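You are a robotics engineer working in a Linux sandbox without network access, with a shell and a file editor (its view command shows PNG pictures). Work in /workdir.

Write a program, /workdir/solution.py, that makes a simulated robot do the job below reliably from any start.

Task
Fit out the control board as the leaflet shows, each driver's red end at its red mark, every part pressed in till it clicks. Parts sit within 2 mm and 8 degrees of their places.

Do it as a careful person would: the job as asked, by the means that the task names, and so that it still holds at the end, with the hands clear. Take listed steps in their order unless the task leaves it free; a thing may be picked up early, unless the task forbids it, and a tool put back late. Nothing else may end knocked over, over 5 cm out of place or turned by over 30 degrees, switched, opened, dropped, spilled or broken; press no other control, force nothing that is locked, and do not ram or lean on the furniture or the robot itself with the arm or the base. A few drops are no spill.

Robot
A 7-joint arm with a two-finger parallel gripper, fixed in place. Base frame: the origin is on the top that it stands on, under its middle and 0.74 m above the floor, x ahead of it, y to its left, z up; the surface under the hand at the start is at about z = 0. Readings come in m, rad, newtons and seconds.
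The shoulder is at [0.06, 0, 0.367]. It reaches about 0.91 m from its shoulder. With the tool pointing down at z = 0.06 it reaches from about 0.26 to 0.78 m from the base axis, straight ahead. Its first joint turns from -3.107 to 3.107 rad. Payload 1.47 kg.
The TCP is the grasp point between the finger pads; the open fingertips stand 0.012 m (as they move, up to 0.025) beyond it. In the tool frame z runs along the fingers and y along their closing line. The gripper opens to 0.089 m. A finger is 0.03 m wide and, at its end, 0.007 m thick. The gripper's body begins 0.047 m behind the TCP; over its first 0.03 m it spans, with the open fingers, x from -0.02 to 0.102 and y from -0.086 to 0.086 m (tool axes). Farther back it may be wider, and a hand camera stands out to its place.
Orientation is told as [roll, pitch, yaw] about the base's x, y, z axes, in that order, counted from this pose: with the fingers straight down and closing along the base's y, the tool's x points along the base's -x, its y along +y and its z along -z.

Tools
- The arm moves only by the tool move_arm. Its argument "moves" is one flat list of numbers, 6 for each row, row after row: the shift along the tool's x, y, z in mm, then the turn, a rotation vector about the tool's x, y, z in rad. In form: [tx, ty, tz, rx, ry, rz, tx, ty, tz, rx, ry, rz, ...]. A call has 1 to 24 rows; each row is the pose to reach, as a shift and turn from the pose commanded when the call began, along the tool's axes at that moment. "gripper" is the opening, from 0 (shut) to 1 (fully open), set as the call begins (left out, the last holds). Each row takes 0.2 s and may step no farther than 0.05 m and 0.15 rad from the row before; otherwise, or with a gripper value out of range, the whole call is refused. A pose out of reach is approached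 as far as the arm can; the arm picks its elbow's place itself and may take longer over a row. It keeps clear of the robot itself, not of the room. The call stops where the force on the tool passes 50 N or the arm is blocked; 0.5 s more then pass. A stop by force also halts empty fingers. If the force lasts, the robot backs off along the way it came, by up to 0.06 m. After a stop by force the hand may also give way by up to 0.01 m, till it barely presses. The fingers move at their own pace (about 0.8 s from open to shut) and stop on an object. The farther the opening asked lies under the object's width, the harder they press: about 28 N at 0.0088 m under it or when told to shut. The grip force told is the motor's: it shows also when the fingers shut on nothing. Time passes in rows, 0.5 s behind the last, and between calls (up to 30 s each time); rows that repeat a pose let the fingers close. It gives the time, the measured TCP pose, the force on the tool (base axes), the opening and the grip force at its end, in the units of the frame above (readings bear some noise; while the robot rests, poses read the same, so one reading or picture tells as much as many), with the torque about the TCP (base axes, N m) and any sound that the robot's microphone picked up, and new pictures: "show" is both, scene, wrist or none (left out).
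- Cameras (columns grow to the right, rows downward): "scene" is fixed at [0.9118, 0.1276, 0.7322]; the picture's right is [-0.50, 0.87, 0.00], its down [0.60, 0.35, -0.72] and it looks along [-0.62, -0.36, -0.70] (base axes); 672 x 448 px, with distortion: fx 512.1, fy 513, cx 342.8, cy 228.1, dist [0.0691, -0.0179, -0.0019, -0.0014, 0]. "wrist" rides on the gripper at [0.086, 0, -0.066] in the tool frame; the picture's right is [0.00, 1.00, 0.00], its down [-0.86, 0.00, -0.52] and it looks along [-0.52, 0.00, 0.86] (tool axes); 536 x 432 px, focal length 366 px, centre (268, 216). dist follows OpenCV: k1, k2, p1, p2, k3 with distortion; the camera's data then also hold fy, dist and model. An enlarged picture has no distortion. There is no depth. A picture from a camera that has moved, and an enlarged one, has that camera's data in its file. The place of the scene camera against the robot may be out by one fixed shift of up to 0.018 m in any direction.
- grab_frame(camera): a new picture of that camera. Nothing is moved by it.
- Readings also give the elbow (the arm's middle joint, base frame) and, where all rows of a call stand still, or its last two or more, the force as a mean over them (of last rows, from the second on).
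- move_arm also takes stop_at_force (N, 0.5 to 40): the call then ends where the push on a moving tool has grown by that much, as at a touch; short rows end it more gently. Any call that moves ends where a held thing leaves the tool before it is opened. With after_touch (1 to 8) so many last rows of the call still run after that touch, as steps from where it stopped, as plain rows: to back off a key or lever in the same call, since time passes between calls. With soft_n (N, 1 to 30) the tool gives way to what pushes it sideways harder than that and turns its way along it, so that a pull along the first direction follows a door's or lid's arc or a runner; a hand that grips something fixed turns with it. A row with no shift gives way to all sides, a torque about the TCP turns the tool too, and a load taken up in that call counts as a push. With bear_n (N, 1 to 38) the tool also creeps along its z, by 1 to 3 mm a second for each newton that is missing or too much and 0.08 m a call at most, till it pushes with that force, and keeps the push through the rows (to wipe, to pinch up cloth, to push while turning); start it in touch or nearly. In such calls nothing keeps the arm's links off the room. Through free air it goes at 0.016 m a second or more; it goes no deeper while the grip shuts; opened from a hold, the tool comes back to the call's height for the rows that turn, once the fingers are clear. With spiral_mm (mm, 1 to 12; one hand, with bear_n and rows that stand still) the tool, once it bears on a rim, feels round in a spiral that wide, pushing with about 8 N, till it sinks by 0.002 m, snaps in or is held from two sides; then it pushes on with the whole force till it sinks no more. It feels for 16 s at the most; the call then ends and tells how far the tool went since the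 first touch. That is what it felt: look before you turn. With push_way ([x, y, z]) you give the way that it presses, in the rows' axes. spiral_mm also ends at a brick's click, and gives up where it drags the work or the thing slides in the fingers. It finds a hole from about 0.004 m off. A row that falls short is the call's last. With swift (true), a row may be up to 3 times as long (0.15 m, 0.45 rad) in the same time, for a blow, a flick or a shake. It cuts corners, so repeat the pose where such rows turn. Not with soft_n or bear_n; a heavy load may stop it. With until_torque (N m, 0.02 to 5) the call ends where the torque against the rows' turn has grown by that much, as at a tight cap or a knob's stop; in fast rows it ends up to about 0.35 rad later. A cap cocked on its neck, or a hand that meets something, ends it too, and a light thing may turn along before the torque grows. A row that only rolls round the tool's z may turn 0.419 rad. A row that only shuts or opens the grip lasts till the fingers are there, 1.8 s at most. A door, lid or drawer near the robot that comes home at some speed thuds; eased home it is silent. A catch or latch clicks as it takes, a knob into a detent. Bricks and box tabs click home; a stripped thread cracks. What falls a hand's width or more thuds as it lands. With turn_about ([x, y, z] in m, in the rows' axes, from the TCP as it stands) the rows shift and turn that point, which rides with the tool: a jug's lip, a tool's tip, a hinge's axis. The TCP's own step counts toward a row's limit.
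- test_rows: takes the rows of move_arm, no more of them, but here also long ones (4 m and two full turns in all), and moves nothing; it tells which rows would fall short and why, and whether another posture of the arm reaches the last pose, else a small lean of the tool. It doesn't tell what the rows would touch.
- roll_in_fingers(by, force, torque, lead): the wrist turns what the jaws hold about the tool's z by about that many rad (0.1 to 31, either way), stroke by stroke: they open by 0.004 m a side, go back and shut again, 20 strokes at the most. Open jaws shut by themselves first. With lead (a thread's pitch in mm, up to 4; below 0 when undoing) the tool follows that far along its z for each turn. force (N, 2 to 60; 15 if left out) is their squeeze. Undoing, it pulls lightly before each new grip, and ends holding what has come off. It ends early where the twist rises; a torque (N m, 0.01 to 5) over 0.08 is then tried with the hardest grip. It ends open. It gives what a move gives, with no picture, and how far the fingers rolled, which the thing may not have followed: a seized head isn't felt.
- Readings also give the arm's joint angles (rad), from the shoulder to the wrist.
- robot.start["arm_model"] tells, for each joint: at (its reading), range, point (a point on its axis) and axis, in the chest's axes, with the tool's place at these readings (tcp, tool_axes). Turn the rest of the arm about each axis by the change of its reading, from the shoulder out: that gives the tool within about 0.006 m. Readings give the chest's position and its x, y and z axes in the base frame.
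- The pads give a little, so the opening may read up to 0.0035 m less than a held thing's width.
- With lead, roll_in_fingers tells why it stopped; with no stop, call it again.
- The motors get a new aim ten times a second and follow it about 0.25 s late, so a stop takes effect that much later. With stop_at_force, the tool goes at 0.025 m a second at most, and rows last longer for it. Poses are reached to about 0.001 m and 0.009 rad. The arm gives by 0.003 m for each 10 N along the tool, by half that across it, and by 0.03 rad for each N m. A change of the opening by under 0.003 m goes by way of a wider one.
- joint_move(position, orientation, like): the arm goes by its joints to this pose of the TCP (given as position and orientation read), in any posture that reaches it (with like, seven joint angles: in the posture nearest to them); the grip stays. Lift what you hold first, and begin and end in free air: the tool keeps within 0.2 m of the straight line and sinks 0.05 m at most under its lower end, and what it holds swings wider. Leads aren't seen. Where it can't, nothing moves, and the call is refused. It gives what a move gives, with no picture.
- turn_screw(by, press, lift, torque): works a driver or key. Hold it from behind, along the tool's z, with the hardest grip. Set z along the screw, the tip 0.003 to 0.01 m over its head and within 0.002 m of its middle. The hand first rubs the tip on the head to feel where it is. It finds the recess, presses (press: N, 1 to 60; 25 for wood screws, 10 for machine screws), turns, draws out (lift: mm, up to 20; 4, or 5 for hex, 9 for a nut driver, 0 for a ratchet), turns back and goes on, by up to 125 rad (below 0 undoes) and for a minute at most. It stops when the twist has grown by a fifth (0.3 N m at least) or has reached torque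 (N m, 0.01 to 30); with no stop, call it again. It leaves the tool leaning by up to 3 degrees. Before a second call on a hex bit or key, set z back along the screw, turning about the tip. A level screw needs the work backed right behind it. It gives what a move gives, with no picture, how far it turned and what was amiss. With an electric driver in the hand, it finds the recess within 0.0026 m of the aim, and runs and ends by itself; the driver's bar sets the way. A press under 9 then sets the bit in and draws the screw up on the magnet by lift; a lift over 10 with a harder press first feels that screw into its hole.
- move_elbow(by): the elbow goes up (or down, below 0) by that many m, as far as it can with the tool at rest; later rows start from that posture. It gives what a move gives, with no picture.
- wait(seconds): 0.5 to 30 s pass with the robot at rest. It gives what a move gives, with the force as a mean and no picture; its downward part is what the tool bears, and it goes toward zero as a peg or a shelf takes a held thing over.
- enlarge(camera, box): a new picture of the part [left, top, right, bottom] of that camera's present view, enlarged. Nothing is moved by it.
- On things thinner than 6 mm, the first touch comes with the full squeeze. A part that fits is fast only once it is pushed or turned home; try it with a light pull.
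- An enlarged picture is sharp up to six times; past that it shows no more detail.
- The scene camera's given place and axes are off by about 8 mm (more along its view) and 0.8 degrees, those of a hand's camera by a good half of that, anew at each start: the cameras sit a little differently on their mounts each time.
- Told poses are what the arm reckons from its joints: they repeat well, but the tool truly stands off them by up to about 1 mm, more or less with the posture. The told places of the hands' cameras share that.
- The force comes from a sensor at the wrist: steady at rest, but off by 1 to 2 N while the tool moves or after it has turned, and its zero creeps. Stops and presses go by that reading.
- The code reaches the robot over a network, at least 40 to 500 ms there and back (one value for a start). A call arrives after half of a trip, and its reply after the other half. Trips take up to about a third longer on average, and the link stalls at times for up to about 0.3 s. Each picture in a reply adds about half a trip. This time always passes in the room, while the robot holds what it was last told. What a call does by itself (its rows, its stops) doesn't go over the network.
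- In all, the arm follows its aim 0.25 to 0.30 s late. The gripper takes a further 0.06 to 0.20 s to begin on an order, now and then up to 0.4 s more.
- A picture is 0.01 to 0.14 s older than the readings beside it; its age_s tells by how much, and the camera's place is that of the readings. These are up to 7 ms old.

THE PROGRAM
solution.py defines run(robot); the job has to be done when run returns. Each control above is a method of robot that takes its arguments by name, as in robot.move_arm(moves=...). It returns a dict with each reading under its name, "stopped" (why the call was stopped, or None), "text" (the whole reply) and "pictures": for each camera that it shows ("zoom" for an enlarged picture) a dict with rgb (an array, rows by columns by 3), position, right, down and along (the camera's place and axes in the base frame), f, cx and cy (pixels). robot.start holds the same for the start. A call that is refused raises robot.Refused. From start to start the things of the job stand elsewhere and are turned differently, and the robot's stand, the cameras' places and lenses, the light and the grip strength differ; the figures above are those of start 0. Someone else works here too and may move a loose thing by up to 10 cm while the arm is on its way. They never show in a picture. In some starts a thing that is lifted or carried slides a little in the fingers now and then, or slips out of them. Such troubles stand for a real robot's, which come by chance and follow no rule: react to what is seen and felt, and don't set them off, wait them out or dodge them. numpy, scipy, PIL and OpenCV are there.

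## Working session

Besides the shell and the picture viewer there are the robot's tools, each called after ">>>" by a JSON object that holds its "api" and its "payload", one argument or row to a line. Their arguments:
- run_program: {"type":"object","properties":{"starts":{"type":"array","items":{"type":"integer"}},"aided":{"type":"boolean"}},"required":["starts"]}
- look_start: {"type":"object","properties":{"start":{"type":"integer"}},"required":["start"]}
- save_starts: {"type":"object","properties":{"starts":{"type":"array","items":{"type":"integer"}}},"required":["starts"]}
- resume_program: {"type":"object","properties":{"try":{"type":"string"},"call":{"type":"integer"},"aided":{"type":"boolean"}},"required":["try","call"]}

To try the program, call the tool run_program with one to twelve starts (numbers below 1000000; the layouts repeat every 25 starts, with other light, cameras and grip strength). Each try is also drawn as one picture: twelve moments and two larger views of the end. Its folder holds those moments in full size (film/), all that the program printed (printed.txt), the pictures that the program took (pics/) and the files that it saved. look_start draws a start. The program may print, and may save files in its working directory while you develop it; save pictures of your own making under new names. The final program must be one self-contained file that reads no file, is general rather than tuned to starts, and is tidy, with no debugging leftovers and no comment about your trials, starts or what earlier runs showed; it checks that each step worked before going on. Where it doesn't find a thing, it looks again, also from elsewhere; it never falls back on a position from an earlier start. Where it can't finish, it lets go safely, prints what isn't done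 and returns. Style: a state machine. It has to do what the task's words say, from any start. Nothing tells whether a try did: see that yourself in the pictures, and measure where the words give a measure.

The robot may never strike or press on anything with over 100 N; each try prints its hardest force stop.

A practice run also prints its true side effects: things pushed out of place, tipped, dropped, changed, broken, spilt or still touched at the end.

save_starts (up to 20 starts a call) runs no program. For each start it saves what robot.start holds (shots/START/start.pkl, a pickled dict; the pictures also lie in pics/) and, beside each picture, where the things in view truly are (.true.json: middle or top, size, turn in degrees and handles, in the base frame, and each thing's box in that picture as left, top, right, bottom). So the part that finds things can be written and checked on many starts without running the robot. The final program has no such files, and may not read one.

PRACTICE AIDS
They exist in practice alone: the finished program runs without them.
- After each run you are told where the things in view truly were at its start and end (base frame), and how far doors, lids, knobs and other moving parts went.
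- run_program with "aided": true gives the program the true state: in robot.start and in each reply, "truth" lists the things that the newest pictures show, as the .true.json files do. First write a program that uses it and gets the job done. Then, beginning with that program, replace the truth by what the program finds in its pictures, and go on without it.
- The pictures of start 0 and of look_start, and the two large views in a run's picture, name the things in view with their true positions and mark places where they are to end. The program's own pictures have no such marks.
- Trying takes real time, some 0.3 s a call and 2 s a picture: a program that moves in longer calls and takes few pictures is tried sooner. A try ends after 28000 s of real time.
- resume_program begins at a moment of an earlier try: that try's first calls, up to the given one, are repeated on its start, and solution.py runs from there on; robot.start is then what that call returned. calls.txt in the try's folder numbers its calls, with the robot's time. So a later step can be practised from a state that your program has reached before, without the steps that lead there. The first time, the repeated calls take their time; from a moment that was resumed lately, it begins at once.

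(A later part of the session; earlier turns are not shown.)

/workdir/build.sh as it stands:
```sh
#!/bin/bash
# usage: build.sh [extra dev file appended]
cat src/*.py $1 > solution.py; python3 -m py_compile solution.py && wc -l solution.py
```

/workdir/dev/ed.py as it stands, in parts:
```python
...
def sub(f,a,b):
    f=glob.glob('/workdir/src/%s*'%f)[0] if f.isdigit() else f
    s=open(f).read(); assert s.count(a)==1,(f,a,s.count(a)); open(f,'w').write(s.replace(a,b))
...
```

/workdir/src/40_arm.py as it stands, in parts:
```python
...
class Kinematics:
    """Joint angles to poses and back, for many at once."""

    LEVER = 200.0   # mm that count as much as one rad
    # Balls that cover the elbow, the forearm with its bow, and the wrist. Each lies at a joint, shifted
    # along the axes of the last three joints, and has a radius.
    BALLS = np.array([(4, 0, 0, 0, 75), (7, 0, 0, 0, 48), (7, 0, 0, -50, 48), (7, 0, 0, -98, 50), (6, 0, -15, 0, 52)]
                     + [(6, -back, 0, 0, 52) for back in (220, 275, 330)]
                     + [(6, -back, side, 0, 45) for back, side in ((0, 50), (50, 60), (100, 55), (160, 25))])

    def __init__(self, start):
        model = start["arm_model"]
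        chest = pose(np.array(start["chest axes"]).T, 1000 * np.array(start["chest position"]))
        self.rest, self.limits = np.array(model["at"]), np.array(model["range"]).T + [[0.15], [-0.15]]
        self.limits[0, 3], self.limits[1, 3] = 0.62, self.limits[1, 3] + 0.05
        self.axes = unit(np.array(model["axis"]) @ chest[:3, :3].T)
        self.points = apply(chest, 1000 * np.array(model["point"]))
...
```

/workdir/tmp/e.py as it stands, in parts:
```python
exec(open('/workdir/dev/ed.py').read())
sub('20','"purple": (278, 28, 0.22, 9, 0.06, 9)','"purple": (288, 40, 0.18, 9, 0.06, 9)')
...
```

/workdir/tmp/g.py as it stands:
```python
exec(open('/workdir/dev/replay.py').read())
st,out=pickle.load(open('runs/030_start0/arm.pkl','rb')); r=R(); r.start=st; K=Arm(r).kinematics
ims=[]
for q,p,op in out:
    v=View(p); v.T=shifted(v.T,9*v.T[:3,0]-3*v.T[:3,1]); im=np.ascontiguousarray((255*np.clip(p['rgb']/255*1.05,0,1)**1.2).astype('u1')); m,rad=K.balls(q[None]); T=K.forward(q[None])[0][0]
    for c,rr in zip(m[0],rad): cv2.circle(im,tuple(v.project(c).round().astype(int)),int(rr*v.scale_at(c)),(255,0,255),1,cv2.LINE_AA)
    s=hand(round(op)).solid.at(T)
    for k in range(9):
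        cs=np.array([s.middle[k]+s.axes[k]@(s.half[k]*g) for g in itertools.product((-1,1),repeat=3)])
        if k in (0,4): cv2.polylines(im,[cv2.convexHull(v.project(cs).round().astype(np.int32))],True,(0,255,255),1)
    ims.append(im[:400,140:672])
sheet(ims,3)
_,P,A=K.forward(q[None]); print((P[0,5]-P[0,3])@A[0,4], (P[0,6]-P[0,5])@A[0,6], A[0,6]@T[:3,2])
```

```bash
cd /workdir && cat src/20_models.py && cat dev/replay.py dev/plantest.py dev/ed.py dev/hooks.py dev/hooks2.py dev/sum.sh
```

```text
# ----------------------------------------------------------------------------
# The things: their looks and measures.
# ----------------------------------------------------------------------------

# Hue and its tolerance (degrees), range of saturation, range of brightness,
# all after the picture has been balanced on the table top.
LOOKS = {
    "none": (0, 400, 9, 9, 9, 9),
    "blue": (220, 19, 0.36, 9, 0.02, 9),
    "gold": (38, 18, 0.52, 9, 0.08, 9),
    "red": (2, 14, 0.45, 9, 0.10, 9),
    "yellow": (47, 11, 0.47, 9, 0.10, 9),
    "green": (116, 29, 0.34, 9, 0.10, 9),
    "orange": (24, 12, 0.50, 9, 0.12, 9),
    "purple": (288, 40, 0.18, 9, 0.06, 9),
    "teal": (193, 13, 0.40, 9, 0.06, 9),
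    "pcb": (125, 45, 0.24, 9, -9, 0.50),
    "white": (0, 400, -9, 0.25, 0.58, 9),
    "black": (0, 400, -9, 0.32, -9, 0.30),
    "metal": (0, 400, -9, 0.45, -9, 9),
    "grey": (0, 400, -9, 0.24, 0.12, 9),
    "paper": (0, 400, -9, 0.35, 0.30, 9),
    "hole": (0, 400, -9, 9, -9, 0.10),
}
MATERIALS = list(LOOKS)
LOOK_TABLE = np.array(list(LOOKS.values()), np.float32)
COLOURED = LOOK_TABLE[:, 1] <= 40
GREENEST = np.array([0.07 if m in ("white", "grey", "paper") else 9 for m in LOOKS], np.float32)   # the table has 0.14
TABLE_COLOUR = np.array([0.47, 0.50, 0.41], np.float32)
FILM = 0.02   # the thickness given to prints and labels


class Kind:
    """A sort of thing: what it looks like, and the room that it takes."""

    def __init__(self, name, boxes, solid=None, berth=0.8, spacing=1.0):
        self.name, self.shape = name, Shape(boxes, spacing)
        self.solid = Solid.of(solid or [b for b in boxes if min(np.subtract(b[2], b[1])) > 2 * FILM], berth)
        self.colours = tuple(m for m in dict.fromkeys(self.shape.material) if COLOURED[m])


class PartKind(Kind):
    """A part for the board. Its frame lies in the face that meets the socket, z up.

    handles: (number of a box of the solid, axis along which the fingers close, cost of using it).
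    """

    def __init__(self, name, boxes, solid, handles, symmetric=False, outline=None):
        super().__init__(name, boxes, solid, spacing=0.7)
        self.outline = Shape(outline or boxes, 1.2)   # its looks without the details that repeat
        self.handles, self.symmetric = handles, symmetric
        self.perches = []   # poses in which it may lie over the corner of a rack, x pointing out
        self.points, self.skin = self.shape.corners.reshape(-1, 3), self.solid.skin(1.5)
        self.foot = -self.shape.low[2]   # how far it reaches into its socket
        body = pose(position=self.solid.middle[0])   # the twins are the half turns that leave its body as it is
        self.twins = [body @ pose(turn(axis * math.pi)) @ inverse(body) for axis in (0 * EX, EX, EY, EZ)]
        volumes = np.prod(self.shape.hi - self.shape.lo, axis=1)
        self.centroid = np.average((self.shape.lo + self.shape.hi) / 2, axis=0, weights=volumes)
        self.rests = []   # (pose on a level top, angle by which it may be tipped), upright first
        for down in sorted(np.unique(ConvexHull(self.points).equations[:, :3].round(3), axis=0), key=lambda n: n[2]):
            R = aligning(unit(down), -EZ)
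            points, centroid = self.points @ R.T, R @ self.centroid
            floor = points[:, 2].min()
            outline = cv2.convexHull(points[points[:, 2] < floor + 0.1, :2].astype(np.float32))
            margin = cv2.pointPolygonTest(outline, tuple(centroid[:2]), True)
            if margin > 0.3 and all(R[2] @ other[2, :3] < 0.997 for other, _ in self.rests):
                self.rests.append((pose(R, (*-centroid[:2], -floor)), math.atan2(margin, centroid[2] - floor)))

    def lowest(self, T):
        return apply(T, self.points)[:, 2].min()


def driver(name, sink, pcb):
    block = box(sink, 11.0, (-8.6, 5.35), (4.1, 17.0))
    base = [box(pcb, 15.25, (-10.2, 6.6), (2.45, 4.1), 0.15), box("red", 15.25, (6.6, 10.2), (2.45, 4.1), 0.15)]
    base += [box("black", span(x, 2.5), 20.4, (0, 2.45), 0.15) for x in (-6.35, 6.35)]
    fins = [box(sink, 11.0, (-8.6, 5.35), (4.1, 6.25))]
    fins += [box(sink, 11.0, span(-1.63 + (k - 2.5) * 2.6, 1.06), (6.25, 17.0), 0.1) for k in range(6)]
    pins = [box("gold", span(x, 0.72), span((k - 3.5) * 2.54, 0.72), (-6.1, 0)) for x in (-6.35, 6.35) for k in range(8)]
    solid = [block, box(pcb, 15.2, 20.3, (0, 4.1)), box("gold", 13.4, 18.5, (-6.1, 0))]
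    handles = [(0, 0, 0.0), (0, 1, 0.1), (1, 0, 0.5), (1, 1, 0.5)]
    return PartKind(name, fins + base + pins, solid, handles, outline=[block] + base)


def fuse(name, colour):
    boxes = [box(colour, 19.0, 4.05, (0, 10.3), 0.48), box(colour, 19.08, 5.29, (10.3, 12.3), 0.48),
             box("metal", span(-4.64, 5.24), 0.7, (-6.5, 0)), box("metal", span(4.64, 5.24), 0.7, (-6.5, 0))]
    solid = [box(colour, 19.0, 4.6, (0, 12.3)), box("metal", 14.5, 0.7, (-6.5, 0))]
    kind = PartKind(name, boxes, solid, [(0, 0, 0.0), (0, 1, 0.0)], symmetric=True)
    for flat, _ in sorted(kind.rests, key=lambda rest: rest[1])[-2:]:
        flat = flat_pose(0, 0, -heading(flat[:3, 2])) @ flat
        kind.perches.append(shifted(flat, -EX * apply(flat, (0, 0, 11.8))[0]))
    return kind


def plug(name, poles):
    half = 1.5 + 2.54 * poles
    boxes = [box("green", 2 * half, (-8.0, 7.06), (0, 12.1), 0.55),
             box("green", (1.04 - half, half - 3.8), 5.92, (-7.9, 0), 0.3),
             box("green", (half - 1.68, half - 0.19), (0.9, 3.1), (-7.9, 0), 0.3)]
    solid = list(boxes)
    for x in (np.arange(poles) - (poles - 1) / 2) * 5.08:
        boxes.append(box("black", span(x, 3.3), span(1.24, 4.5), (12.1, 12.1 + FILM)))
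        boxes.append(box("metal", span(x, 3.35), (-8.0 - FILM, -8.0), span(7.05, 3.48)))
    return PartKind(name, boxes, solid, [(0, 0, 0.0), (0, 1, 0.0)])


def relay():
    solid = [box("orange", 29.05, 13.1, (0, 17.3), 1.0), box("metal", span(-10.0, 0.8), 6.5, (-6.1, 0)),
             box("metal", span(7.0, 6.5), 0.8, (-6.1, 0))]
    mark = box("black", span(9.58, 4.74), 8.9, (17.3, 17.3 + FILM))
    return PartKind("relay", solid + [mark], solid, [(0, 1, 0.0), (0, 0, 0.2)])


def stick():
    boxes = [box("purple", 17.85, 8.8, (0, 33.8), 1.86), box("metal", 12.0, 4.5, (-10.0, 0))]
    return PartKind("stick", boxes, boxes, [(0, 1, 0.0), (0, 0, 0.2)], symmetric=True)


AXIS_DRIVER, EXTRUDER_DRIVER = driver("axis driver", "blue", "white"), driver("extruder driver", "gold", "black")
RED_FUSE, YELLOW_FUSE = fuse("red fuse", "red"), fuse("yellow fuse", "yellow")
NARROW_PLUG, WIDE_PLUG = plug("narrow plug", 2), plug("wide plug", 4)
RELAY, STICK = relay(), stick()
PART_KINDS = (AXIS_DRIVER, EXTRUDER_DRIVER, RED_FUSE, YELLOW_FUSE, NARROW_PLUG, WIDE_PLUG, RELAY, STICK)

# The board's frame lies on the table under its middle: x from socket X to E1, y toward the red marks.
PCB_TOP = 11.15


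class Socket:
    """A place on the board: the part that it takes, and the pose that the part has in it."""

    def __init__(self, name, kind, x, y, size, material, holes):
        self.name, self.kind, top = name, kind, PCB_TOP + size[2]
        self.seat = pose(position=(x, y, top))
        self.boxes = [box(material, span(x, size[0]), span(y, size[1]), (PCB_TOP, top))]
        self.boxes += [box("hole", span(x + dx, wide), span(y + dy, deep), (top, top + FILM))
                       for dx, dy, wide, deep in holes]


def driver_socket(name, kind, x):
    return Socket(name, kind, x, 27, (18.07, 23.25, 8.36), "black", [(dx, 0, 2.35, 19.8) for dx in (-6.35, 6.35)])


def fuse_socket(name, kind, x):
    return Socket(name, kind, x, -6, (22.07, 9.09, 9.86), "black", [(0, 0, 16.0, 2.27)])


def plug_socket(name, kind, x):
    half = kind.shape.high[0]
    return Socket(name, kind, x, -36, (2 * half + 4.27, 11.1, 10.93), "green",
                  [(-1.41, 0, 2 * half - 3.29, 7.38), (half - 0.91, 2.0, 2.9, 3.85)])


# In the order of the leaflet's steps.
SOCKETS = (
    driver_socket("X", AXIS_DRIVER, -58), driver_socket("Y", AXIS_DRIVER, -29), driver_socket("Z", AXIS_DRIVER, 0),
    driver_socket("E0", EXTRUDER_DRIVER, 29), driver_socket("E1", EXTRUDER_DRIVER, 58),
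    fuse_socket("20 A", YELLOW_FUSE, -24), fuse_socket("10 A", RED_FUSE, -58),
    plug_socket("HOT END", NARROW_PLUG, -16), plug_socket("FAN", NARROW_PLUG, 17),
    plug_socket("24 V IN", WIDE_PLUG, -55),
    Socket("RELAY", RELAY, 55, -35, (31.05, 15.07, 7.92), "black", [(-10, 0, 2.3, 8.4), (7, 0, 8.4, 2.3)]),
    Socket("USB", STICK, 58, -10, (16.06, 8.9, 12.9), "metal", [(0, 0, 13.5, 6.0)]),
)


def board():
    def label(colour, x, y):
        return box(colour, span(x, 18.1), y, (PCB_TOP, PCB_TOP + FILM))

    rim = (0.3, PCB_TOP + 1.65)
    boxes = [box("pcb", 162, 106, (0.3, PCB_TOP)), box("black", span(16, 14), span(-6, 14), (0.3, PCB_TOP + 1.35))]
    boxes += [b for socket in SOCKETS for b in socket.boxes]
    for k, x in enumerate(range(-58, 59, 29)):
        boxes += [label("blue" if k < 3 else "yellow", x, (7.37, 14.48)),
                  box("red", span(x, 18.0), (38.68, 44.56), (PCB_TOP, PCB_TOP + 2.7))]
    boxes += [label("red", -58, (-18.57, -11.46)), label("yellow", -24, (-18.57, -11.46))]
    for side in (-1, 1):
        boxes += [box("teal", 171.9, span(side * 55.48, 4.95), rim, 0.5), box("teal", span(side * 83.47, 4.95), 106, rim, 0.5),
                  box("teal", span(side * 97, 22), 23.85, (0.3, 4.65), 0.5)]
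    solid = [b for b in boxes if min(np.subtract(b[2], b[1])) > 2 * FILM]
    solid += [box("metal", span(x, 7), span(48.5, 7), (0, PCB_TOP + 11)) for x in (-43.5, -14.5, 14.5, 43.5)]
    solid += [box("metal", span(x, 11), 11, (0, 8)) for x in (-99, 99)]
    solid += [box("metal", span(x, 6), span(y, 6), (0, PCB_TOP + 2.5)) for x in (-75, 75) for y in (-47, 47)]
    solid += [box("metal", span(32, 10), span(-5.9, 5), (0, PCB_TOP + 4))]
    return Kind("board", boxes, solid, spacing=1.5)


BOARD = board()
TABLE = Solid.of([box("none", 4000, 4000, (-100, 0))], 0.3)
RACK_TOP = 15.0
RACK = Kind("rack", [box("grey", 160, 38, (0, RACK_TOP))], spacing=2.0)

# The leaflet's frame lies in the middle of its foot, z up its face, which leans back.
LEAFLET_LEAN = pose(turn(-EX * 26.8 * DEG))
LEAFLET = Kind("leaflet", [box("paper", 420, (0, 1), (0, 297))], [box("paper", 420, (0, 170), (0, 297))],
               berth=5.0, spacing=6.0)

# What tells a thing from above: a material, its height, the likeness granted to what cannot be seen,
# and rectangles (weight, x, y) that add up.
FOOTPRINTS = {
    BOARD: ("teal", PCB_TOP, 0.0, [(-0.3, 200, 144), (1.3, 174, 118), (-1.15, 158, 102), (0.6, (86, 108), 24),
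                                   (0.6, (-108, -86), 24)]),
    RACK: ("grey", RACK_TOP, 0.5, [(-0.6, 180, 58), (1.6, 160, 38)]),
    LEAFLET: ("paper", 0.0, 0.5, [(-0.7, 480, 40), (1.7, 420, (0, 20))]),
}

# In the base frame: the robot's own plate, foot, column and pole.
STAND = Kind("stand", [box("black", 274, (-130, 210), (67, 101)), box("grey", 220, 110, (0, 67)),
                       box("grey", 184, 184, (0, 67)), box("grey", 110, 220, (0, 67)),
                       box("white", span(60, 104), 104, (101, 330)), box("white", (-50, 10), 70, (101, 170)),
                       box("black", span(-80, 60), span(150, 60), (0, 1200))], berth=3.0, spacing=50.0)

# In the board's frame: the part of the bench that belongs to this job. The arm stays inside FENCE.
WORK_AREA = np.array([[-430, -300], [520, 300]])
FENCE = Kind("fence", [box("none", 3000, (390, 500), (0, 1500)), box("none", (610, 700), 3000, (0, 1500)),
                       box("none", (-1500, -545), (180, 400), (0, 285)), box("none", (-1500, -520), 3000, (0, 70))],
             spacing=1e3)


def fingertip(opening):
    """How far the fingertips stand beyond the TCP; they swing on an arc."""
    return 25.2 - 55 + math.sqrt(55 ** 2 - min(opening / 2 - 8.5, 36) ** 2)


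@functools.lru_cache(maxsize=None)
def hand(opening, sweep=0):
    """The gripper with its camera, in the tool's frame, and the room that it takes to open by sweep more."""
    inner, tip = opening / 2, fingertip(opening)
    fingers, berths = [], []
    for side in (-1, 1):
        for x, outer, z, berth in ((30, 6, (-38, 0), 0.0), (17, 15, (-45, -6), 0.0), (26, 24, (-72, -38), 1.0),
                                   (14, 52, (-95, -53), 1.5)):
            fingers.append(box("black", x, sorted((side * inner, side * (inner + outer + sweep / 2))), np.add(z, tip)))
            berths.append(berth)
    body = [box("white", 50, 102, (-80, -46)), box("white", 76, 104, (-200, -80)), box("black", (-57, -30), 35, (-115, -75)),
            box("black", (70, 92), 28, (-84, -52)), box("black", (90, 103), 28, (-84, -59)),
            box("black", (30, 80), 14, (-128, -70))]
    return Kind("hand", fingers, fingers + body, berth=np.r_[berths, [2.5] * len(body)], spacing=100.0)
exec(open('/workdir/dev/lib.py').read())
class R: pass
def sl(T): return math.acos(np.clip(-T[2,2],-1,1))/DEG
def world_of(run,n):
    s=int(rundir(run).split('start')[1])%25
    r=R(); r.start=pickle.load(open(f'/workdir/shots/{s}/start.pkl','rb')); w=World(Arm(r)); w.unknown=LOW
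    d=pickle.load(open(f'{rundir(run)}/dbg/{n:03d}.pkl','rb'))
    for k,T in d['things']:
        if k=='board': w.board=Thing(BOARD,T)
        elif k=='leaflet': w.leaflet=Thing(LEAFLET,T)
        elif k=='rack': w.racks.append(Thing(RACK,T))
        elif k=='stray': w.strays.append(Thing(Kind('stray',[box('none',20,20,(0,25))],spacing=100.),T))
        elif k!='stand':
            so=[so for so in SOCKETS if so.kind.name==k and any(np.abs(S-T).max()<1e-3 for S in w.seats(so))]
            if so: w.seated[so[0]]=Thing(KINDS[k],T)
            else: w.loose.append(Thing(KINDS[k],T))
    return w
SO={s.name:s for s in SOCKETS}; fi=lambda x:int(np.isfinite(x).sum())
exec(open('dev/lib.py').read())
import re
class R: pass
def layout(s):
    st=pickle.load(open(f'shots/{s}/start.pkl','rb')); r=R(); r.start=st
    arm=Arm(r); w=World(arm); w.unknown=0; th={}
    for f in glob.glob(f'shots/{s}/pics/*.true.json'):
        for t in json.load(open(f))['things']:
            if 'centre' in t: th[(t['name'],tuple(t['centre']))]=t
    sc=View(st['pictures']['scene'],gains=TABLE_COLOUR.mean()*255/np.median(st['pictures']['scene']['rgb'])); sc.hiding=[w.stand]
    B=find_footprints(BOARD,[sc],(60,0),700,np.arange(0,180,5)*DEG,4.0)[0][1]; nf=0
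    for t in th.values():
        c=1000*np.array(t['centre']); y=t['yaw']*DEG; n=t['name']
        if 'leaflet' in n:
            w.leaflet=Thing(LEAFLET,flat_pose(*c[:2],y)@pose(None,(0,-96.5,0))@LEAFLET_LEAN)
            if (c-B[:3,3])@B[:3,1]<0: B=B@flat_pose(0,0,math.pi)
        elif n=='module rack': w.racks.append(Thing(RACK,flat_pose(*c[:2],y)))
        else:
            K={'axis driver':AXIS_DRIVER,'extruder driver':EXTRUDER_DRIVER,'bed relay':RELAY,'firmware stick':STICK,'narrow terminal plug':NARROW_PLUG,'wide terminal plug':WIDE_PLUG,'blade fuse':(RED_FUSE,YELLOW_FUSE)[nf%2]}.get(n)
            if K is None: continue
            nf+=n=='blade fuse'
            rest=min(K.rests,key=lambda r:abs(math.acos(np.clip(r[0][2,2],-1,1))/DEG-t['tilt'])+0.1*abs((r[0][2,:3]*K.shape.middle).sum()+r[0][2,3]-c[2]))[0]
            T=flat_pose(0,0,y-heading(rest[:3,0]))@rest; m=apply(T,K.shape.middle); dz=c[2]-m[2]
            w.loose.append(Thing(K,shifted(T,[c[0]-m[0],c[1]-m[1],dz if dz>2.5 else 0])))
    w.board=Thing(BOARD,B); return w
def sl(T): return math.acos(np.clip(-T[2,2],-1,1))/DEG
if __name__=='__main__':
  t=time.time(); print([(k.name,len(grasps_of(k).cost)) for k in PART_KINDS],'%.1f'%(time.time()-t))
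  for s in map(int,sys.argv[1:]):
    w=layout(s); P=Planner(w); out=[]; t=time.time()
    for so in SOCKETS:
        ps=[p for p in w.loose if p.kind is so.kind]
        if not ps: w.seated[so]=Thing(so.kind,w.seats(so)[0]); continue
        p=min(ps,key=lambda p:np.linalg.norm(p.middle-w.board.middle)); txt=''
        for n in range(6):
            r=P.plan(p,so)
            if r is None:
                t1=time.time(); k=P.rake(p)
                if k:
                    (a,b,c),j=k; d=c[:3,3]-b[:3,3]; r0=np.linalg.norm(p.middle[:2]-[60,0]); p.T=shifted(p.T,d-8*unit(d))
                    txt+=' RAKE(r%.0f>%.0f len %.0f slant %.0f %.1fs)'%(r0,np.linalg.norm(p.middle[:2]-[60,0]),np.linalg.norm(d),sl(b),time.time()-t1); continue
            if r is None:
                g=grasps_of(p.kind); ob=w.obstacles(p); S=w.seats(so)[0]; fi=lambda x:int(np.isfinite(x).sum())
                txt+=' NONE(r=%.0f tilt %.0f room %d reach %d seatroom %d reach %d)'%(np.linalg.norm(p.middle[:2]-[60,0]),180-sl(p.T),fi(g.crowding(p.T,ob,True)),fi(P.rate(g,p.T,ob)),fi(g.crowding(S,ob,True)),fi(P.seat(g,S,ob).costs)); break
            wd,a,b,fin=r.width,r.taking,r.leaving,r.final; txt+=' w%.0f %.0f>%.0f%s'%(wd,sl(a.path()[2]),sl(b.path()[2]),'' if fin else '@z%.0f'%b.part_pose[2,3]); p.T=b.part_pose
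            if fin: break
        w.loose.remove(p); p.T=w.seats(so)[0]; w.seated[so]=p; out+=[so.name+':'+txt]*(not re.fullmatch(r' w\d+ [08]>[08]| w19 5>5@z17 w19 65>23',txt))
    print(s,'%.0fs'%(time.time()-t),'B r%.0f'%np.linalg.norm(w.board.middle[:2]-[60,0]),' | '.join(out),flush=True)
import glob
def sub(f,a,b):
    f=glob.glob('/workdir/src/%s*'%f)[0] if f.isdigit() else f
    s=open(f).read(); assert s.count(a)==1,(f,a,s.count(a)); open(f,'w').write(s.replace(a,b))
def between(f,a,b,new):
    f=glob.glob('/workdir/src/%s*'%f)[0] if f.isdigit() else f
    s=open(f).read(); assert s.count(a)==1,(f,a,s.count(a)); i=s.index(a); k=s.index(b,i+1) if b else len(s); open(f,'w').write(s[:i]+new+s[k:])

# ---- development hooks (not part of the final program) ----
import time, pickle, os
np.set_printoptions(precision=2, suppress=True, linewidth=170)
_LOG = open("log.txt", "w"); _T0 = time.time(); _N = [0]
def log(*a): _LOG.write(" ".join(["%5.0f" % (time.time() - _T0)] + [str(x) for x in a]) + "\n"); _LOG.flush()
def pstr(T): return "(%.1f %.1f %.1f) yaw %.1f tilt %.1f" % (*T[:3, 3], heading(T[:3, 0]) / DEG, math.acos(np.clip(abs(T[2, 2]), 0, 1)) / DEG if T[2,2]<0 and False else math.acos(np.clip(T[2, 2], -1, 1)) / DEG)
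def overlay(view, items, name, text=""):
    im = np.ascontiguousarray((255 * np.clip(view.rgb * (view.gains / 255), 0, 1) ** .75).astype("u1"))
    for shape, T in items:
        e = Edges(shape, T, view, 3000)
        for p in view.project(apply(T, e.points)): cv2.circle(im, tuple(int(round(v * 16)) for v in p), 10, (255, 0, 255), -1, cv2.LINE_AA, 4)
    _N[0] += 1; os.makedirs("dbg", exist_ok=True)
    cv2.putText(im, f"{_N[0]} {name} {text}", (3, 14), 0, 0.5, (255, 255, 0), 1)
    cv2.imwrite(f"dbg/{_N[0]:03d}_{name}.jpg", im[:, :, ::-1]); return _N[0]
def dump(n, view, **more):
    hid = [(t.kind.name, t.T, t.kind.shape.boxes if t.kind.name in ("hand", "stray") else None) for t in view.hiding]
    pickle.dump(dict(rgb=cv2.imencode(".png", view.rgb)[1], T=view.T, told=view.told, f=view.f, centre=view.centre, gains=view.gains, hiding=hid, **more), open(f"dbg/{n:03d}.pkl", "wb"))
def hook(cls, name):
    def deco(fn):
        old = getattr(cls, name)
        setattr(cls, name, lambda self, *a, **k: fn(old, self, *a, **k))
    return deco
_LAST = {}
@hook(Sight, "view_of")
def _(old, self, *a, **k):
    _LAST["view"] = v = old(self, *a, **k); return v
@hook(Sight, "snap")
def _(old, self):
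    _LAST["wide"] = v = old(self); return v
@hook(Sight, "settle")
def _(old, self, m, view):
    r = old(self, m, view); _LAST["match"] = (m, r); return r
@hook(Sight, "identify")
def _(old, self, wide, pixel, kinds):
    t = time.time(); part = old(self, wide, pixel, kinds)
    if kinds:
        m0, m = _LAST["match"]; v = _LAST["view"]
        n = overlay(v, [(m.kind.shape, m.T)], "id", "%s q%.2f s%.2f %s" % (m.kind.name, m.quality, m.support, "rest" if m is not m0 else "FREE"))
        dump(n, v, kinds=[k.name for k in kinds], middle=wide.on_level(pixel, 10), kind=m.kind.name, pose=m.T)
        log(f"  #{n} id", m.kind.name if part else "STRAY " + m.kind.name, "mid", apply(m.T, m.kind.shape.middle).round(1), "yaw %.0f tilt %.0f" % (heading(m.T[:3, 0]) / DEG, math.acos(np.clip(m.T[2, 2], -1, 1)) / DEG),
            "q %.2f s %.2f (free %.2f %.2f low %.1f)" % (m.quality, m.support, m0.quality, m0.support, m0.kind.lowest(m0.T)), "rest" if m is not m0 else "FREE", "d %.0f" % np.linalg.norm(m.T[:3, 3] - v.eye), "%.1fs" % (time.time() - t))
    return part
@hook(Sight, "scan")
def _(old, self, *a, **k):
    r = old(self, *a, **k); w = self.world; v = _LAST["wide"]
    n = overlay(v, [(t.kind.shape, t.T) for t in w.things()], "scan"); dump(n, v, things=[(t.kind.name, t.T) for t in w.things()])
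    log(f"#{n} scan: loose", len(w.loose), "racks", len(w.racks), "strays", len(w.strays)); return r
@hook(Sight, "find_board")
def _(old, self):
    r = old(self); w = self.world
    if r: overlay(_LAST["view"], [(BOARD.shape, w.board.T)], "board")
    log("board", r and pstr(w.board.T), "gains", self.gains); return r
@hook(Sight, "find_leaflet")
def _(old, self):
    r = old(self); w = self.world
    n = overlay(_LAST["view"], [(LEAFLET.shape, w.leaflet.T)] if r else [], "leaflet"); dump(n, _LAST["view"], board=w.board.T)
    log("leaflet", r and (pstr(w.leaflet.T), apply(w.leaflet.T @ inverse(LEAFLET_LEAN), (0, 96.5, 0)))); return r
@hook(Sight, "calibrate")
def _(old, self):
    r = old(self); log("calib", r, pstr(self.world.board.T), difference(self.correction, np.eye(4)) * [1, 1, 1, 1000, 1000, 1000]); return r
_fit = fit_edges
def fit_edges(shape, T, views, *a, **k):
    r = _fit(shape, T, views, *a, **k)
    if shape is BOARD.shape: log("   boardfit", r[0][:3, 3], "yaw %.2f" % (heading(r[0][:3, 0]) / DEG), "tilt", 1000 * r[0][2, :2], "s %.2f" % r[2])
    if shape is LEAFLET.shape: log("   leaffit", r[0][:3, 3], "s %.2f" % r[2], np.linalg.inv(r[1])[:2, :2].trace())
    return r
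_ff = find_footprints
def find_footprints(kind, *a, **k):
    r = _ff(kind, *a, **k); log("   footprints", kind.name, [round(float(s), 2) for s, _ in r[:6]]); return r
@hook(Arm, "swing")
def _(old, self, goal, joints):
    r = old(self, goal, joints)
    if not r or np.abs(self.joints - joints).max() > 0.25 or np.linalg.norm(self.force) > 4: log("   swing", r, joints, "got", self.joints, "F", self.force)
    return r

def tw(d): return "[%.2f %.2f %.2f | %.1f %.1f %.1f]" % (*d[:3], *(d[3:] / DEG))
def last_line(arm): return " ".join(l for l in arm.text.splitlines() if not l.startswith(("position", "orientation", "joint", "elbow", "chest", "ft_force", "gripper_", "wrist_t", "time_s"))).replace("the force on the tool changed by as much as was asked; the commanded pose now lies on the row's line, as far along as the tool got", "force")[:200]
def rel(T, seat): return tw(difference(inverse(seat) @ T, np.eye(4)))
@hook(Sight, "refit")
def _(old, self, part, T, *a, **k):
    m = old(self, part, T, *a, **k)
    n = overlay(m.view, [(m.kind.shape, m.T)], "refit", "q%.2f s%.2f" % (m.quality, m.support)); dump(n, m.view, kind=m.kind.name, pose=m.T, guess=T)
    _LAST["refit"] = m; _LAST["rtext"] = f"#{n} q %.2f s %.2f" % (m.quality, m.support)
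    if not _LAST.get("gripping"): log("  refit", _LAST["rtext"], tw(difference(m.T, T)))
    return m
@hook(Sight, "measure_grip")
def _(old, self):
    p = self.world.held; g = p.grip; _LAST["gripping"] = True; r = old(self); _LAST["gripping"] = False; job = _LAST["job"]
    log("  grip", _LAST["rtext"], "" if r else "BAD", "change", tw(difference(p.grip, g)), "w %.1f" % self.arm.opening, ("OFF " + rel(self.arm.tool @ p.grip, job.seat)) if _LAST["state"] in ("align", "feel") else ""); return r
@hook(Sight, "board_from_here")
def _(old, self, socket):
    r = old(self, socket); v = _LAST["view"]
    n = overlay(v, [(BOARD.shape, r)], "socket"); dump(n, v, board=r); _LAST["board"] = r
    log(f"  #{n} board here", tw(difference(r @ socket.seat, self.world.board.T @ socket.seat))); return r
@hook(Planner, "plan")
def _(old, self, part, *a, **k):
    t = time.time(); r = old(self, part, *a, **k)
    sl = lambda T: math.acos(np.clip(-T[2, 2], -1, 1)) / DEG
    log("  plan", part.kind.name, r and "w%.1f slant %.0f>%.0f final %s to %s grip %s" % (r.width, sl(r.taking.path()[2]) if r.taking else -1, sl(r.leaving.path()[2]), r.final, r.leaving.part_pose[:3, 3].round(), inverse(r.leaving.grasp)[:3, 3].round(1)), "%.1fs" % (time.time() - t)); return r
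@hook(Planner, "pluck")
def _(old, self, part):
    t = time.time(); r = old(self, part)
    log("  PLUCK plan", part.kind.name, r and "w%.1f slant %.0f" % (r.width, math.acos(np.clip(-r.taking.path()[2][2, 2], -1, 1)) / DEG), "%.1fs" % (time.time() - t)); return r
@hook(Arm, "note")
def _(old, self, reply):
    old(self, reply)
    if self.stopped and _LAST.get("state") != "press" or "heard" in self.text: log("   ! t%.0f" % reply["time_s"], self.tool[:3, 3], "F", self.force, last_line(self))
    _LAST["time"] = reply["time_s"]
@hook(Arm, "grip")
def _(old, self, opening):
    old(self, opening)
    if abs(opening - self.opening) > 1 or _LAST.get("state") == "grasp": log("   fingers %.1f -> %.1f" % (opening, self.opening), "F", self.force, re.search(r"gripper_force: (\S+)", self.text).group(1))
_print = print
import sys, traceback
def print(*a):
    log("PRINT", *a); _print(*a)
    if sys.exc_info()[0] not in (None, Trouble): log("EXC", traceback.format_exc()); _print("EXC", traceback.format_exc()[-600:])
_CAP = [7000]
def _state(name):
    @hook(Job, name)
    def _(old, self, *a):
        _LAST["job"], _LAST["state"] = self, name
        if name not in ("choose", "plan", "arrive", "lift", "grasp"): log("==", name.upper(), self.socket.name if self.socket else "", "t%.0f" % _LAST["time"])
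        if time.time() - _T0 > _CAP[0] and not self.world.held or time.time() - _T0 > _CAP[0] + 120: print("DEV CAP"); return None
        r = old(self, *a)
        if name == "press" and r == self.release: log("CLICK", self.socket.name, "cam %.0f" % (heading(inverse(self.world.board.T)[:3, :3] @ (apply(self.arm.tool, CAMERA[:3, 3]) - self.seat[:3, 3])) / DEG), tw(np.kron(np.eye(2), self.world.board.T[:3, :3].T) @ difference(self.arm.tool @ self.part.grip, self.seat)), "pokes", self.pokes)
        if name == "release": log("SEATED", self.socket.name, "pokes", self.pokes, "carries", self.carries, rel(_LAST["refit"].T, self.sight.board_from_here(self.socket) @ inverse(self.world.board.T) @ self.part.T), self.socket in self.world.seated)
        return r
for _n in "choose inspect plan reach grasp bring set_down arrive align press feel release check search rake recover push_home finish replan give_up lift lay_down look_for_it make_out pluck review".split():
    if hasattr(Job, _n): _state(_n)

@hook(Arm, "slide")
def _(old, self, *a, **k):
    r = old(self, *a, **k); job = _LAST.get("job")
    if job and _LAST["state"] == "press": log("   PRESS", k["stop_at_force"], "at", rel(self.tool @ job.part.grip, job.seat), "w %.1f" % self.opening)
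    return r

@hook(Job, "hover")
def _(old, self, gap):
    old(self, gap); log("   LAG", tw(self.lags[-1]))
#!/bin/bash
# one line per start
for d in /workdir/runs/$1_start*; do f=$d/log.txt; echo "$(basename $d) click $(grep -c '^ *[0-9]* CLICK' $f) seated $(grep -c 'SEATED.*True' $f) unsure $(grep -c 'SEATED.*False' $f) |" $(grep -o "== [A-Z_]*" $f | grep "FEEL\|REPLAN\|RAKE\|PLUCK\|LAY_DOWN\|LOOK_FOR\|SEARCH\|MAKE_OUT\|GIVE_UP\|REVIEW\|RECOVER" | sort | uniq -c | awk '{printf "%s:%s ",tolower($3),$1}') "bad $(grep -c BAD $f) exc $(grep -c EXC $f) thud $(grep -c thud $f)"; done
```

```bash
cd /workdir && export OMP_NUM_THREADS=1 OPENBLAS_NUM_THREADS=1 && cat dev/lib.py | head -20; python3 - <<'E'
exec(open('/workdir/dev/ed.py').read())
sub('40','''(7, 0, 0, -98, 50), (6, 0, -15, 0, 52)]''','''(7, 0, 0, -101, 52), (6, 0, 15, 0, 52)]''')
sub('40','''[(6, -back, side, 0, 45) for back, side in''','''[(6, -back, -side, 0, 45) for back, side in''')
E
./build.sh && python3 tmp/g.py
```

```text
import glob,pickle,time,sys,os,json
for _f in sorted(glob.glob('/workdir/src/*.py')): exec(compile(open(_f).read(),_f,'exec'))
np.set_printoptions(precision=2,suppress=True,linewidth=170)
KINDS={k.name:k for k in PART_KINDS+(BOARD,RACK,LEAFLET,STAND)}
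def rundir(r): return glob.glob('/workdir/runs/'+(r if '_' in str(r) else '%03d*'%int(r)))[0]
def load(run,n):
    d=pickle.load(open(f'{rundir(run)}/dbg/{n:03d}.pkl','rb')); T=d['T']
    v=View(dict(rgb=cv2.imdecode(d['rgb'],1),right=T[:3,0],down=T[:3,1],along=T[:3,2],position=T[:3,3]/1000,f=d['f'],cx=d['centre'][0]+.5,cy=d['centre'][1]+.5),None,d['gains'])
    v.told=d['told']; v.tool=v.told@inverse(CAMERA)
    v.hiding=[Thing(Kind(nm,b,spacing=100.) if b else KINDS[nm],T) for nm,T,b in d['hiding']]
    return v,d
def draw(view,items,k=1,C=0,text=''):
    im=np.ascontiguousarray((255*np.clip(view.rgb*(view.gains/255),0,1)**.75).astype('u1'))
    if k!=1: im=cv2.resize(im,None,fx=k,fy=k,interpolation=cv2.INTER_CUBIC)
    for shape,T in items:
        e=Edges(shape,T,view,5000)
        for p in (view.project(apply(T,e.points))+.5)*k-.5: cv2.circle(im,tuple(int(round(v*16)) for v in p),10,(255,0,255),-1,cv2.LINE_AA,4)
    out=np.zeros((432*k,536*k,3),'u1'); im=im[:432*k,:536*k]; out[:im.shape[0],:im.shape[1]]=im
    if C: out=out[(216-C//2)*k:(216+C//2)*k,(268-C//2)*k:(268+C//2)*k].copy()
    cv2.putText(out,text,(3,14),0,0.5,(255,255,0),1); return out
2335 solution.py
342.520975895192 97.02013514979873 0.9999999999999987
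```

View /workdir/tmp/a.png

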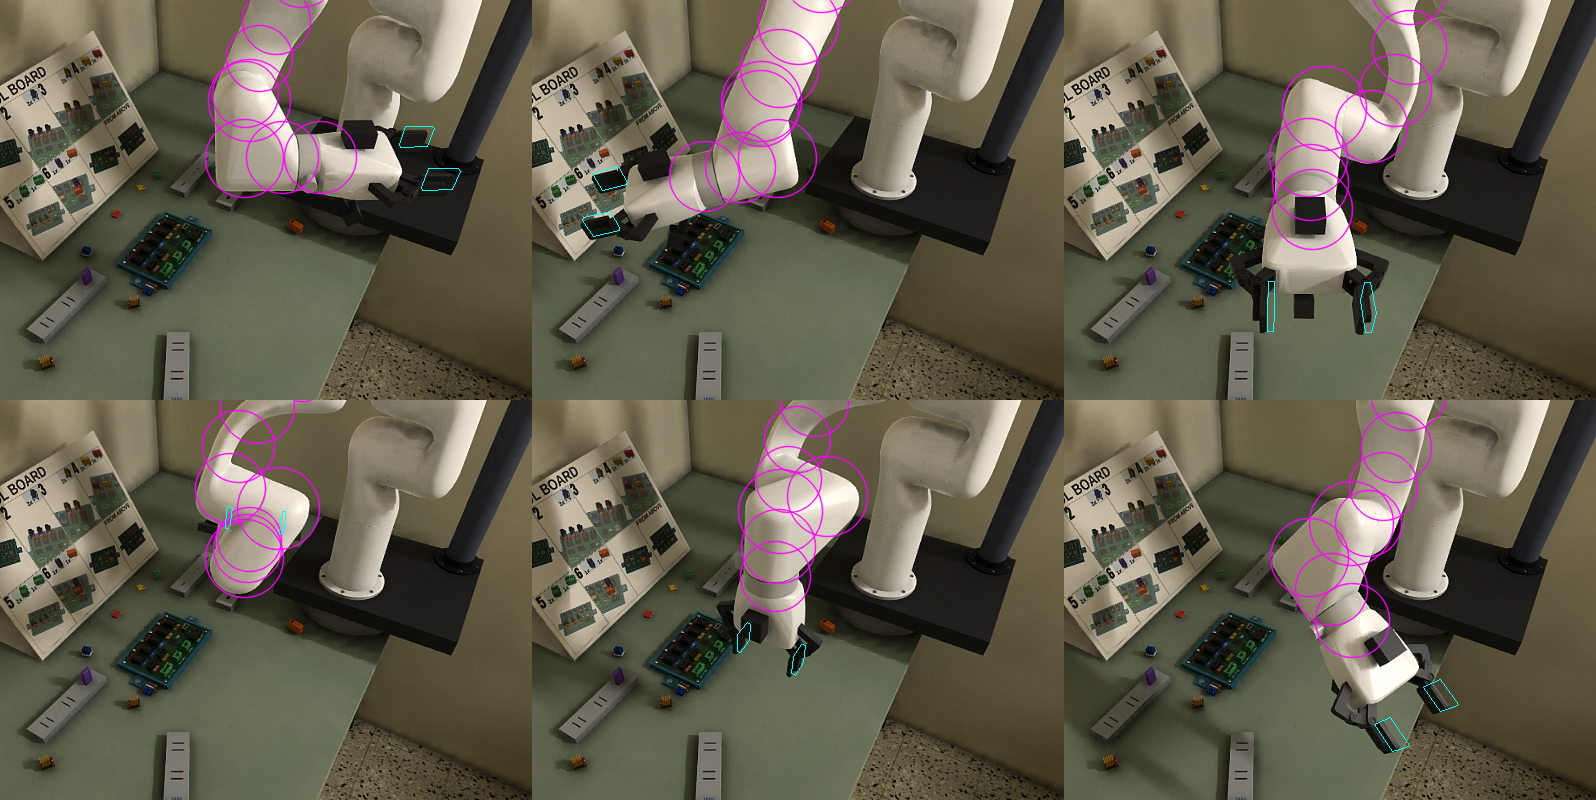

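```bash
cd /workdir && export OMP_NUM_THREADS=1 OPENBLAS_NUM_THREADS=1 && (python3 dev/plantest.py $(seq 0 24) > tmp/plan11.txt 2>&1 &) ; grep -n "no free way\|== LAY_DOWN\|== REPLAN\|  plan " runs/029_start46/log.txt | sed -n 1,60p | cut -c1-170
```

```text
53:  280   plan axis driver w11.0 slant 0>0 final True to [ 466. -118.   19.] grip [-1.6  0.  30.9] 3.7s
87:  314   plan axis driver w13.9 slant 8>7 final True to [ 486. -138.   19.] grip [ 1.4  1.6 31.4] 1.3s
128:  360   plan axis driver w13.9 slant 0>0 final True to [ 507. -158.   19.] grip [ 0.   1.6 31.9] 0.7s
136:  376 == REPLAN Z t241
137:  376   plan axis driver w13.9 slant -1>0 final True to [ 507. -158.   19.] grip [-0.2  1.5 34.8] 0.4s
167:  405   plan extruder driver w13.9 slant 0>0 final True to [ 527. -179.   19.] grip [ 0.  -1.6 31.9] 1.8s
207:  480   plan extruder driver w13.9 slant 0>0 final True to [ 548. -199.   19.] grip [ 0.  -1.6 31.9] 0.5s
248:  662   plan extruder driver None 0.3s
250:  669   plan extruder driver None 0.8s
264:  698   plan extruder driver None 0.5s
266:  703   plan extruder driver None 0.5s
275:  722 == LAY_DOWN E1 t519
289:  749   plan extruder driver None 1.7s
291:  754   plan extruder driver None 0.6s
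298:  780 == LAY_DOWN E1 t572
311:  849   plan extruder driver w13.9 slant 2>2 final False to [ 380. -387.    8.] grip [23.5 -1.6 21. ] 8.6s
318:  866 == REPLAN E1 t646
319:  872   plan extruder driver w13.9 slant -1>2 final False to [ 379. -378.    8.] grip [23.3 -1.7 21. ] 6.5s
322:  877 == REPLAN E1 t646
323:  881   plan extruder driver w13.9 slant -1>2 final False to [ 371. -388.    8.] grip [23.3 -1.7 21. ] 4.4s
326:  886 == REPLAN E1 t646
327:  889   plan extruder driver w13.9 slant -1>2 final False to [ 381. -382.    8.] grip [23.3 -1.7 21. ] 2.7s
330:  894 == REPLAN E1 t646
331:  897   plan extruder driver w13.9 slant -1>2 final False to [ 380. -387.    8.] grip [23.3 -1.8 21. ] 3.2s
334:  902 == REPLAN E1 t646
335:  907   plan extruder driver w13.9 slant -1>2 final False to [ 379. -378.    8.] grip [23.3 -1.8 21. ] 5.0s
338:  912 == REPLAN E1 t646
339:  917   plan extruder driver w13.9 slant -1>2 final False to [ 371. -388.    8.] grip [23.3 -1.8 21. ] 4.2s
342:  921 == REPLAN E1 t646
343:  927   plan extruder driver w13.9 slant -1>2 final False to [ 381. -382.    8.] grip [23.3 -1.8 21. ] 5.9s
346:  934 == REPLAN E1 t646
347:  939   plan extruder driver w13.9 slant -1>2 final False to [ 380. -387.    8.] grip [23.3 -1.8 21. ] 5.4s
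350:  944 == REPLAN E1 t646
351:  948   plan extruder driver w13.9 slant -1>2 final False to [ 379. -378.    8.] grip [23.3 -1.8 21. ] 3.8s
354:  953 == REPLAN E1 t646
355:  957   plan extruder driver w13.9 slant -1>2 final False to [ 371. -388.    8.] grip [23.3 -1.8 21. ] 3.9s
358:  962 == REPLAN E1 t646
359:  966   plan extruder driver w13.9 slant -1>2 final False to [ 381. -382.    8.] grip [23.3 -1.8 21. ] 3.7s
362:  972 == REPLAN E1 t646
363:  975   plan extruder driver w13.9 slant -1>2 final False to [ 376. -389.    8.] grip [23.3 -1.8 21. ] 3.6s
366:  980 == REPLAN E1 t646
367:  983   plan extruder driver w13.9 slant -1>2 final False to [390. 244.   8.] grip [23.3 -1.8 21. ] 3.7s
382: 1011   plan yellow fuse w19.0 slant 4>4 final False to [ 500. -393.   17.] grip [-6.1  0.  26. ] 3.0s
403: 1040   plan yellow fuse w19.0 slant 4>4 final False to [ 500. -393.   17.] grip [ 6.1  0.  25.3] 2.6s
418: 1061   plan yellow fuse None 0.7s
419: 1063   plan wide plug w15.1 slant 0>0 final False to [ 375. -404.    8.] grip [ 0.   0.5 24.6] 2.3s
424: 1070   plan wide plug w15.1 slant 0>0 final False to [ 375. -404.    8.] grip [ 0.   0.5 24.6] 2.1s
438: 1096   plan yellow fuse w19.0 slant 4>4 final False to [ 500. -393.   17.] grip [ 6.1  0.  26. ] 2.0s
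452: 1121   plan yellow fuse w19.0 slant 64>23 final True to [ 466. -165.   21.] grip [ 2.4  0.  30.9] 1.2s
494: 1171   plan red fuse None 0.9s
500: 1192   plan red fuse w19.0 slant 4>4 final False to [330. -90.  17.] grip [ 6.1  0.  26. ] 2.4s
515: 1223   plan red fuse w19.0 slant 72>15 final True to [ 442. -141.   21.] grip [-7.4  0.  33.1] 2.6s
522: 1235 == REPLAN 10 A t1016
523: 1236   plan red fuse w19.0 slant -1>16 final True to [ 442. -141.   21.] grip [-6.9 -0.1 34.9] 0.6s
561: 1274   plan narrow plug w13.2 slant 0>0 final True to [ 451. -192.   22.] grip [ 0.5  0.  28.6] 1.0s
568: 1284 == REPLAN HOT END t1072
569: 1284   plan narrow plug w13.2 slant -1>0 final True to [ 451. -192.   22.] grip [-1.1 -0.1 29.5] 0.3s
601: 1313   plan narrow plug w15.1 slant 22>23 final False to [ 351. -273.    7.] grip [-10.6  -0.5  22.9] 2.7s
615: 1338   plan narrow plug w15.1 slant 30>60 final False to [ 353. -277.    8.] grip [-5.2 -0.5 30.8] 3.0s
630: 1363   plan narrow plug w15.1 slant 0>0 final True to [ 474. -215.   22.] grip [ 0.  -0.5 28.6] 0.6s
```

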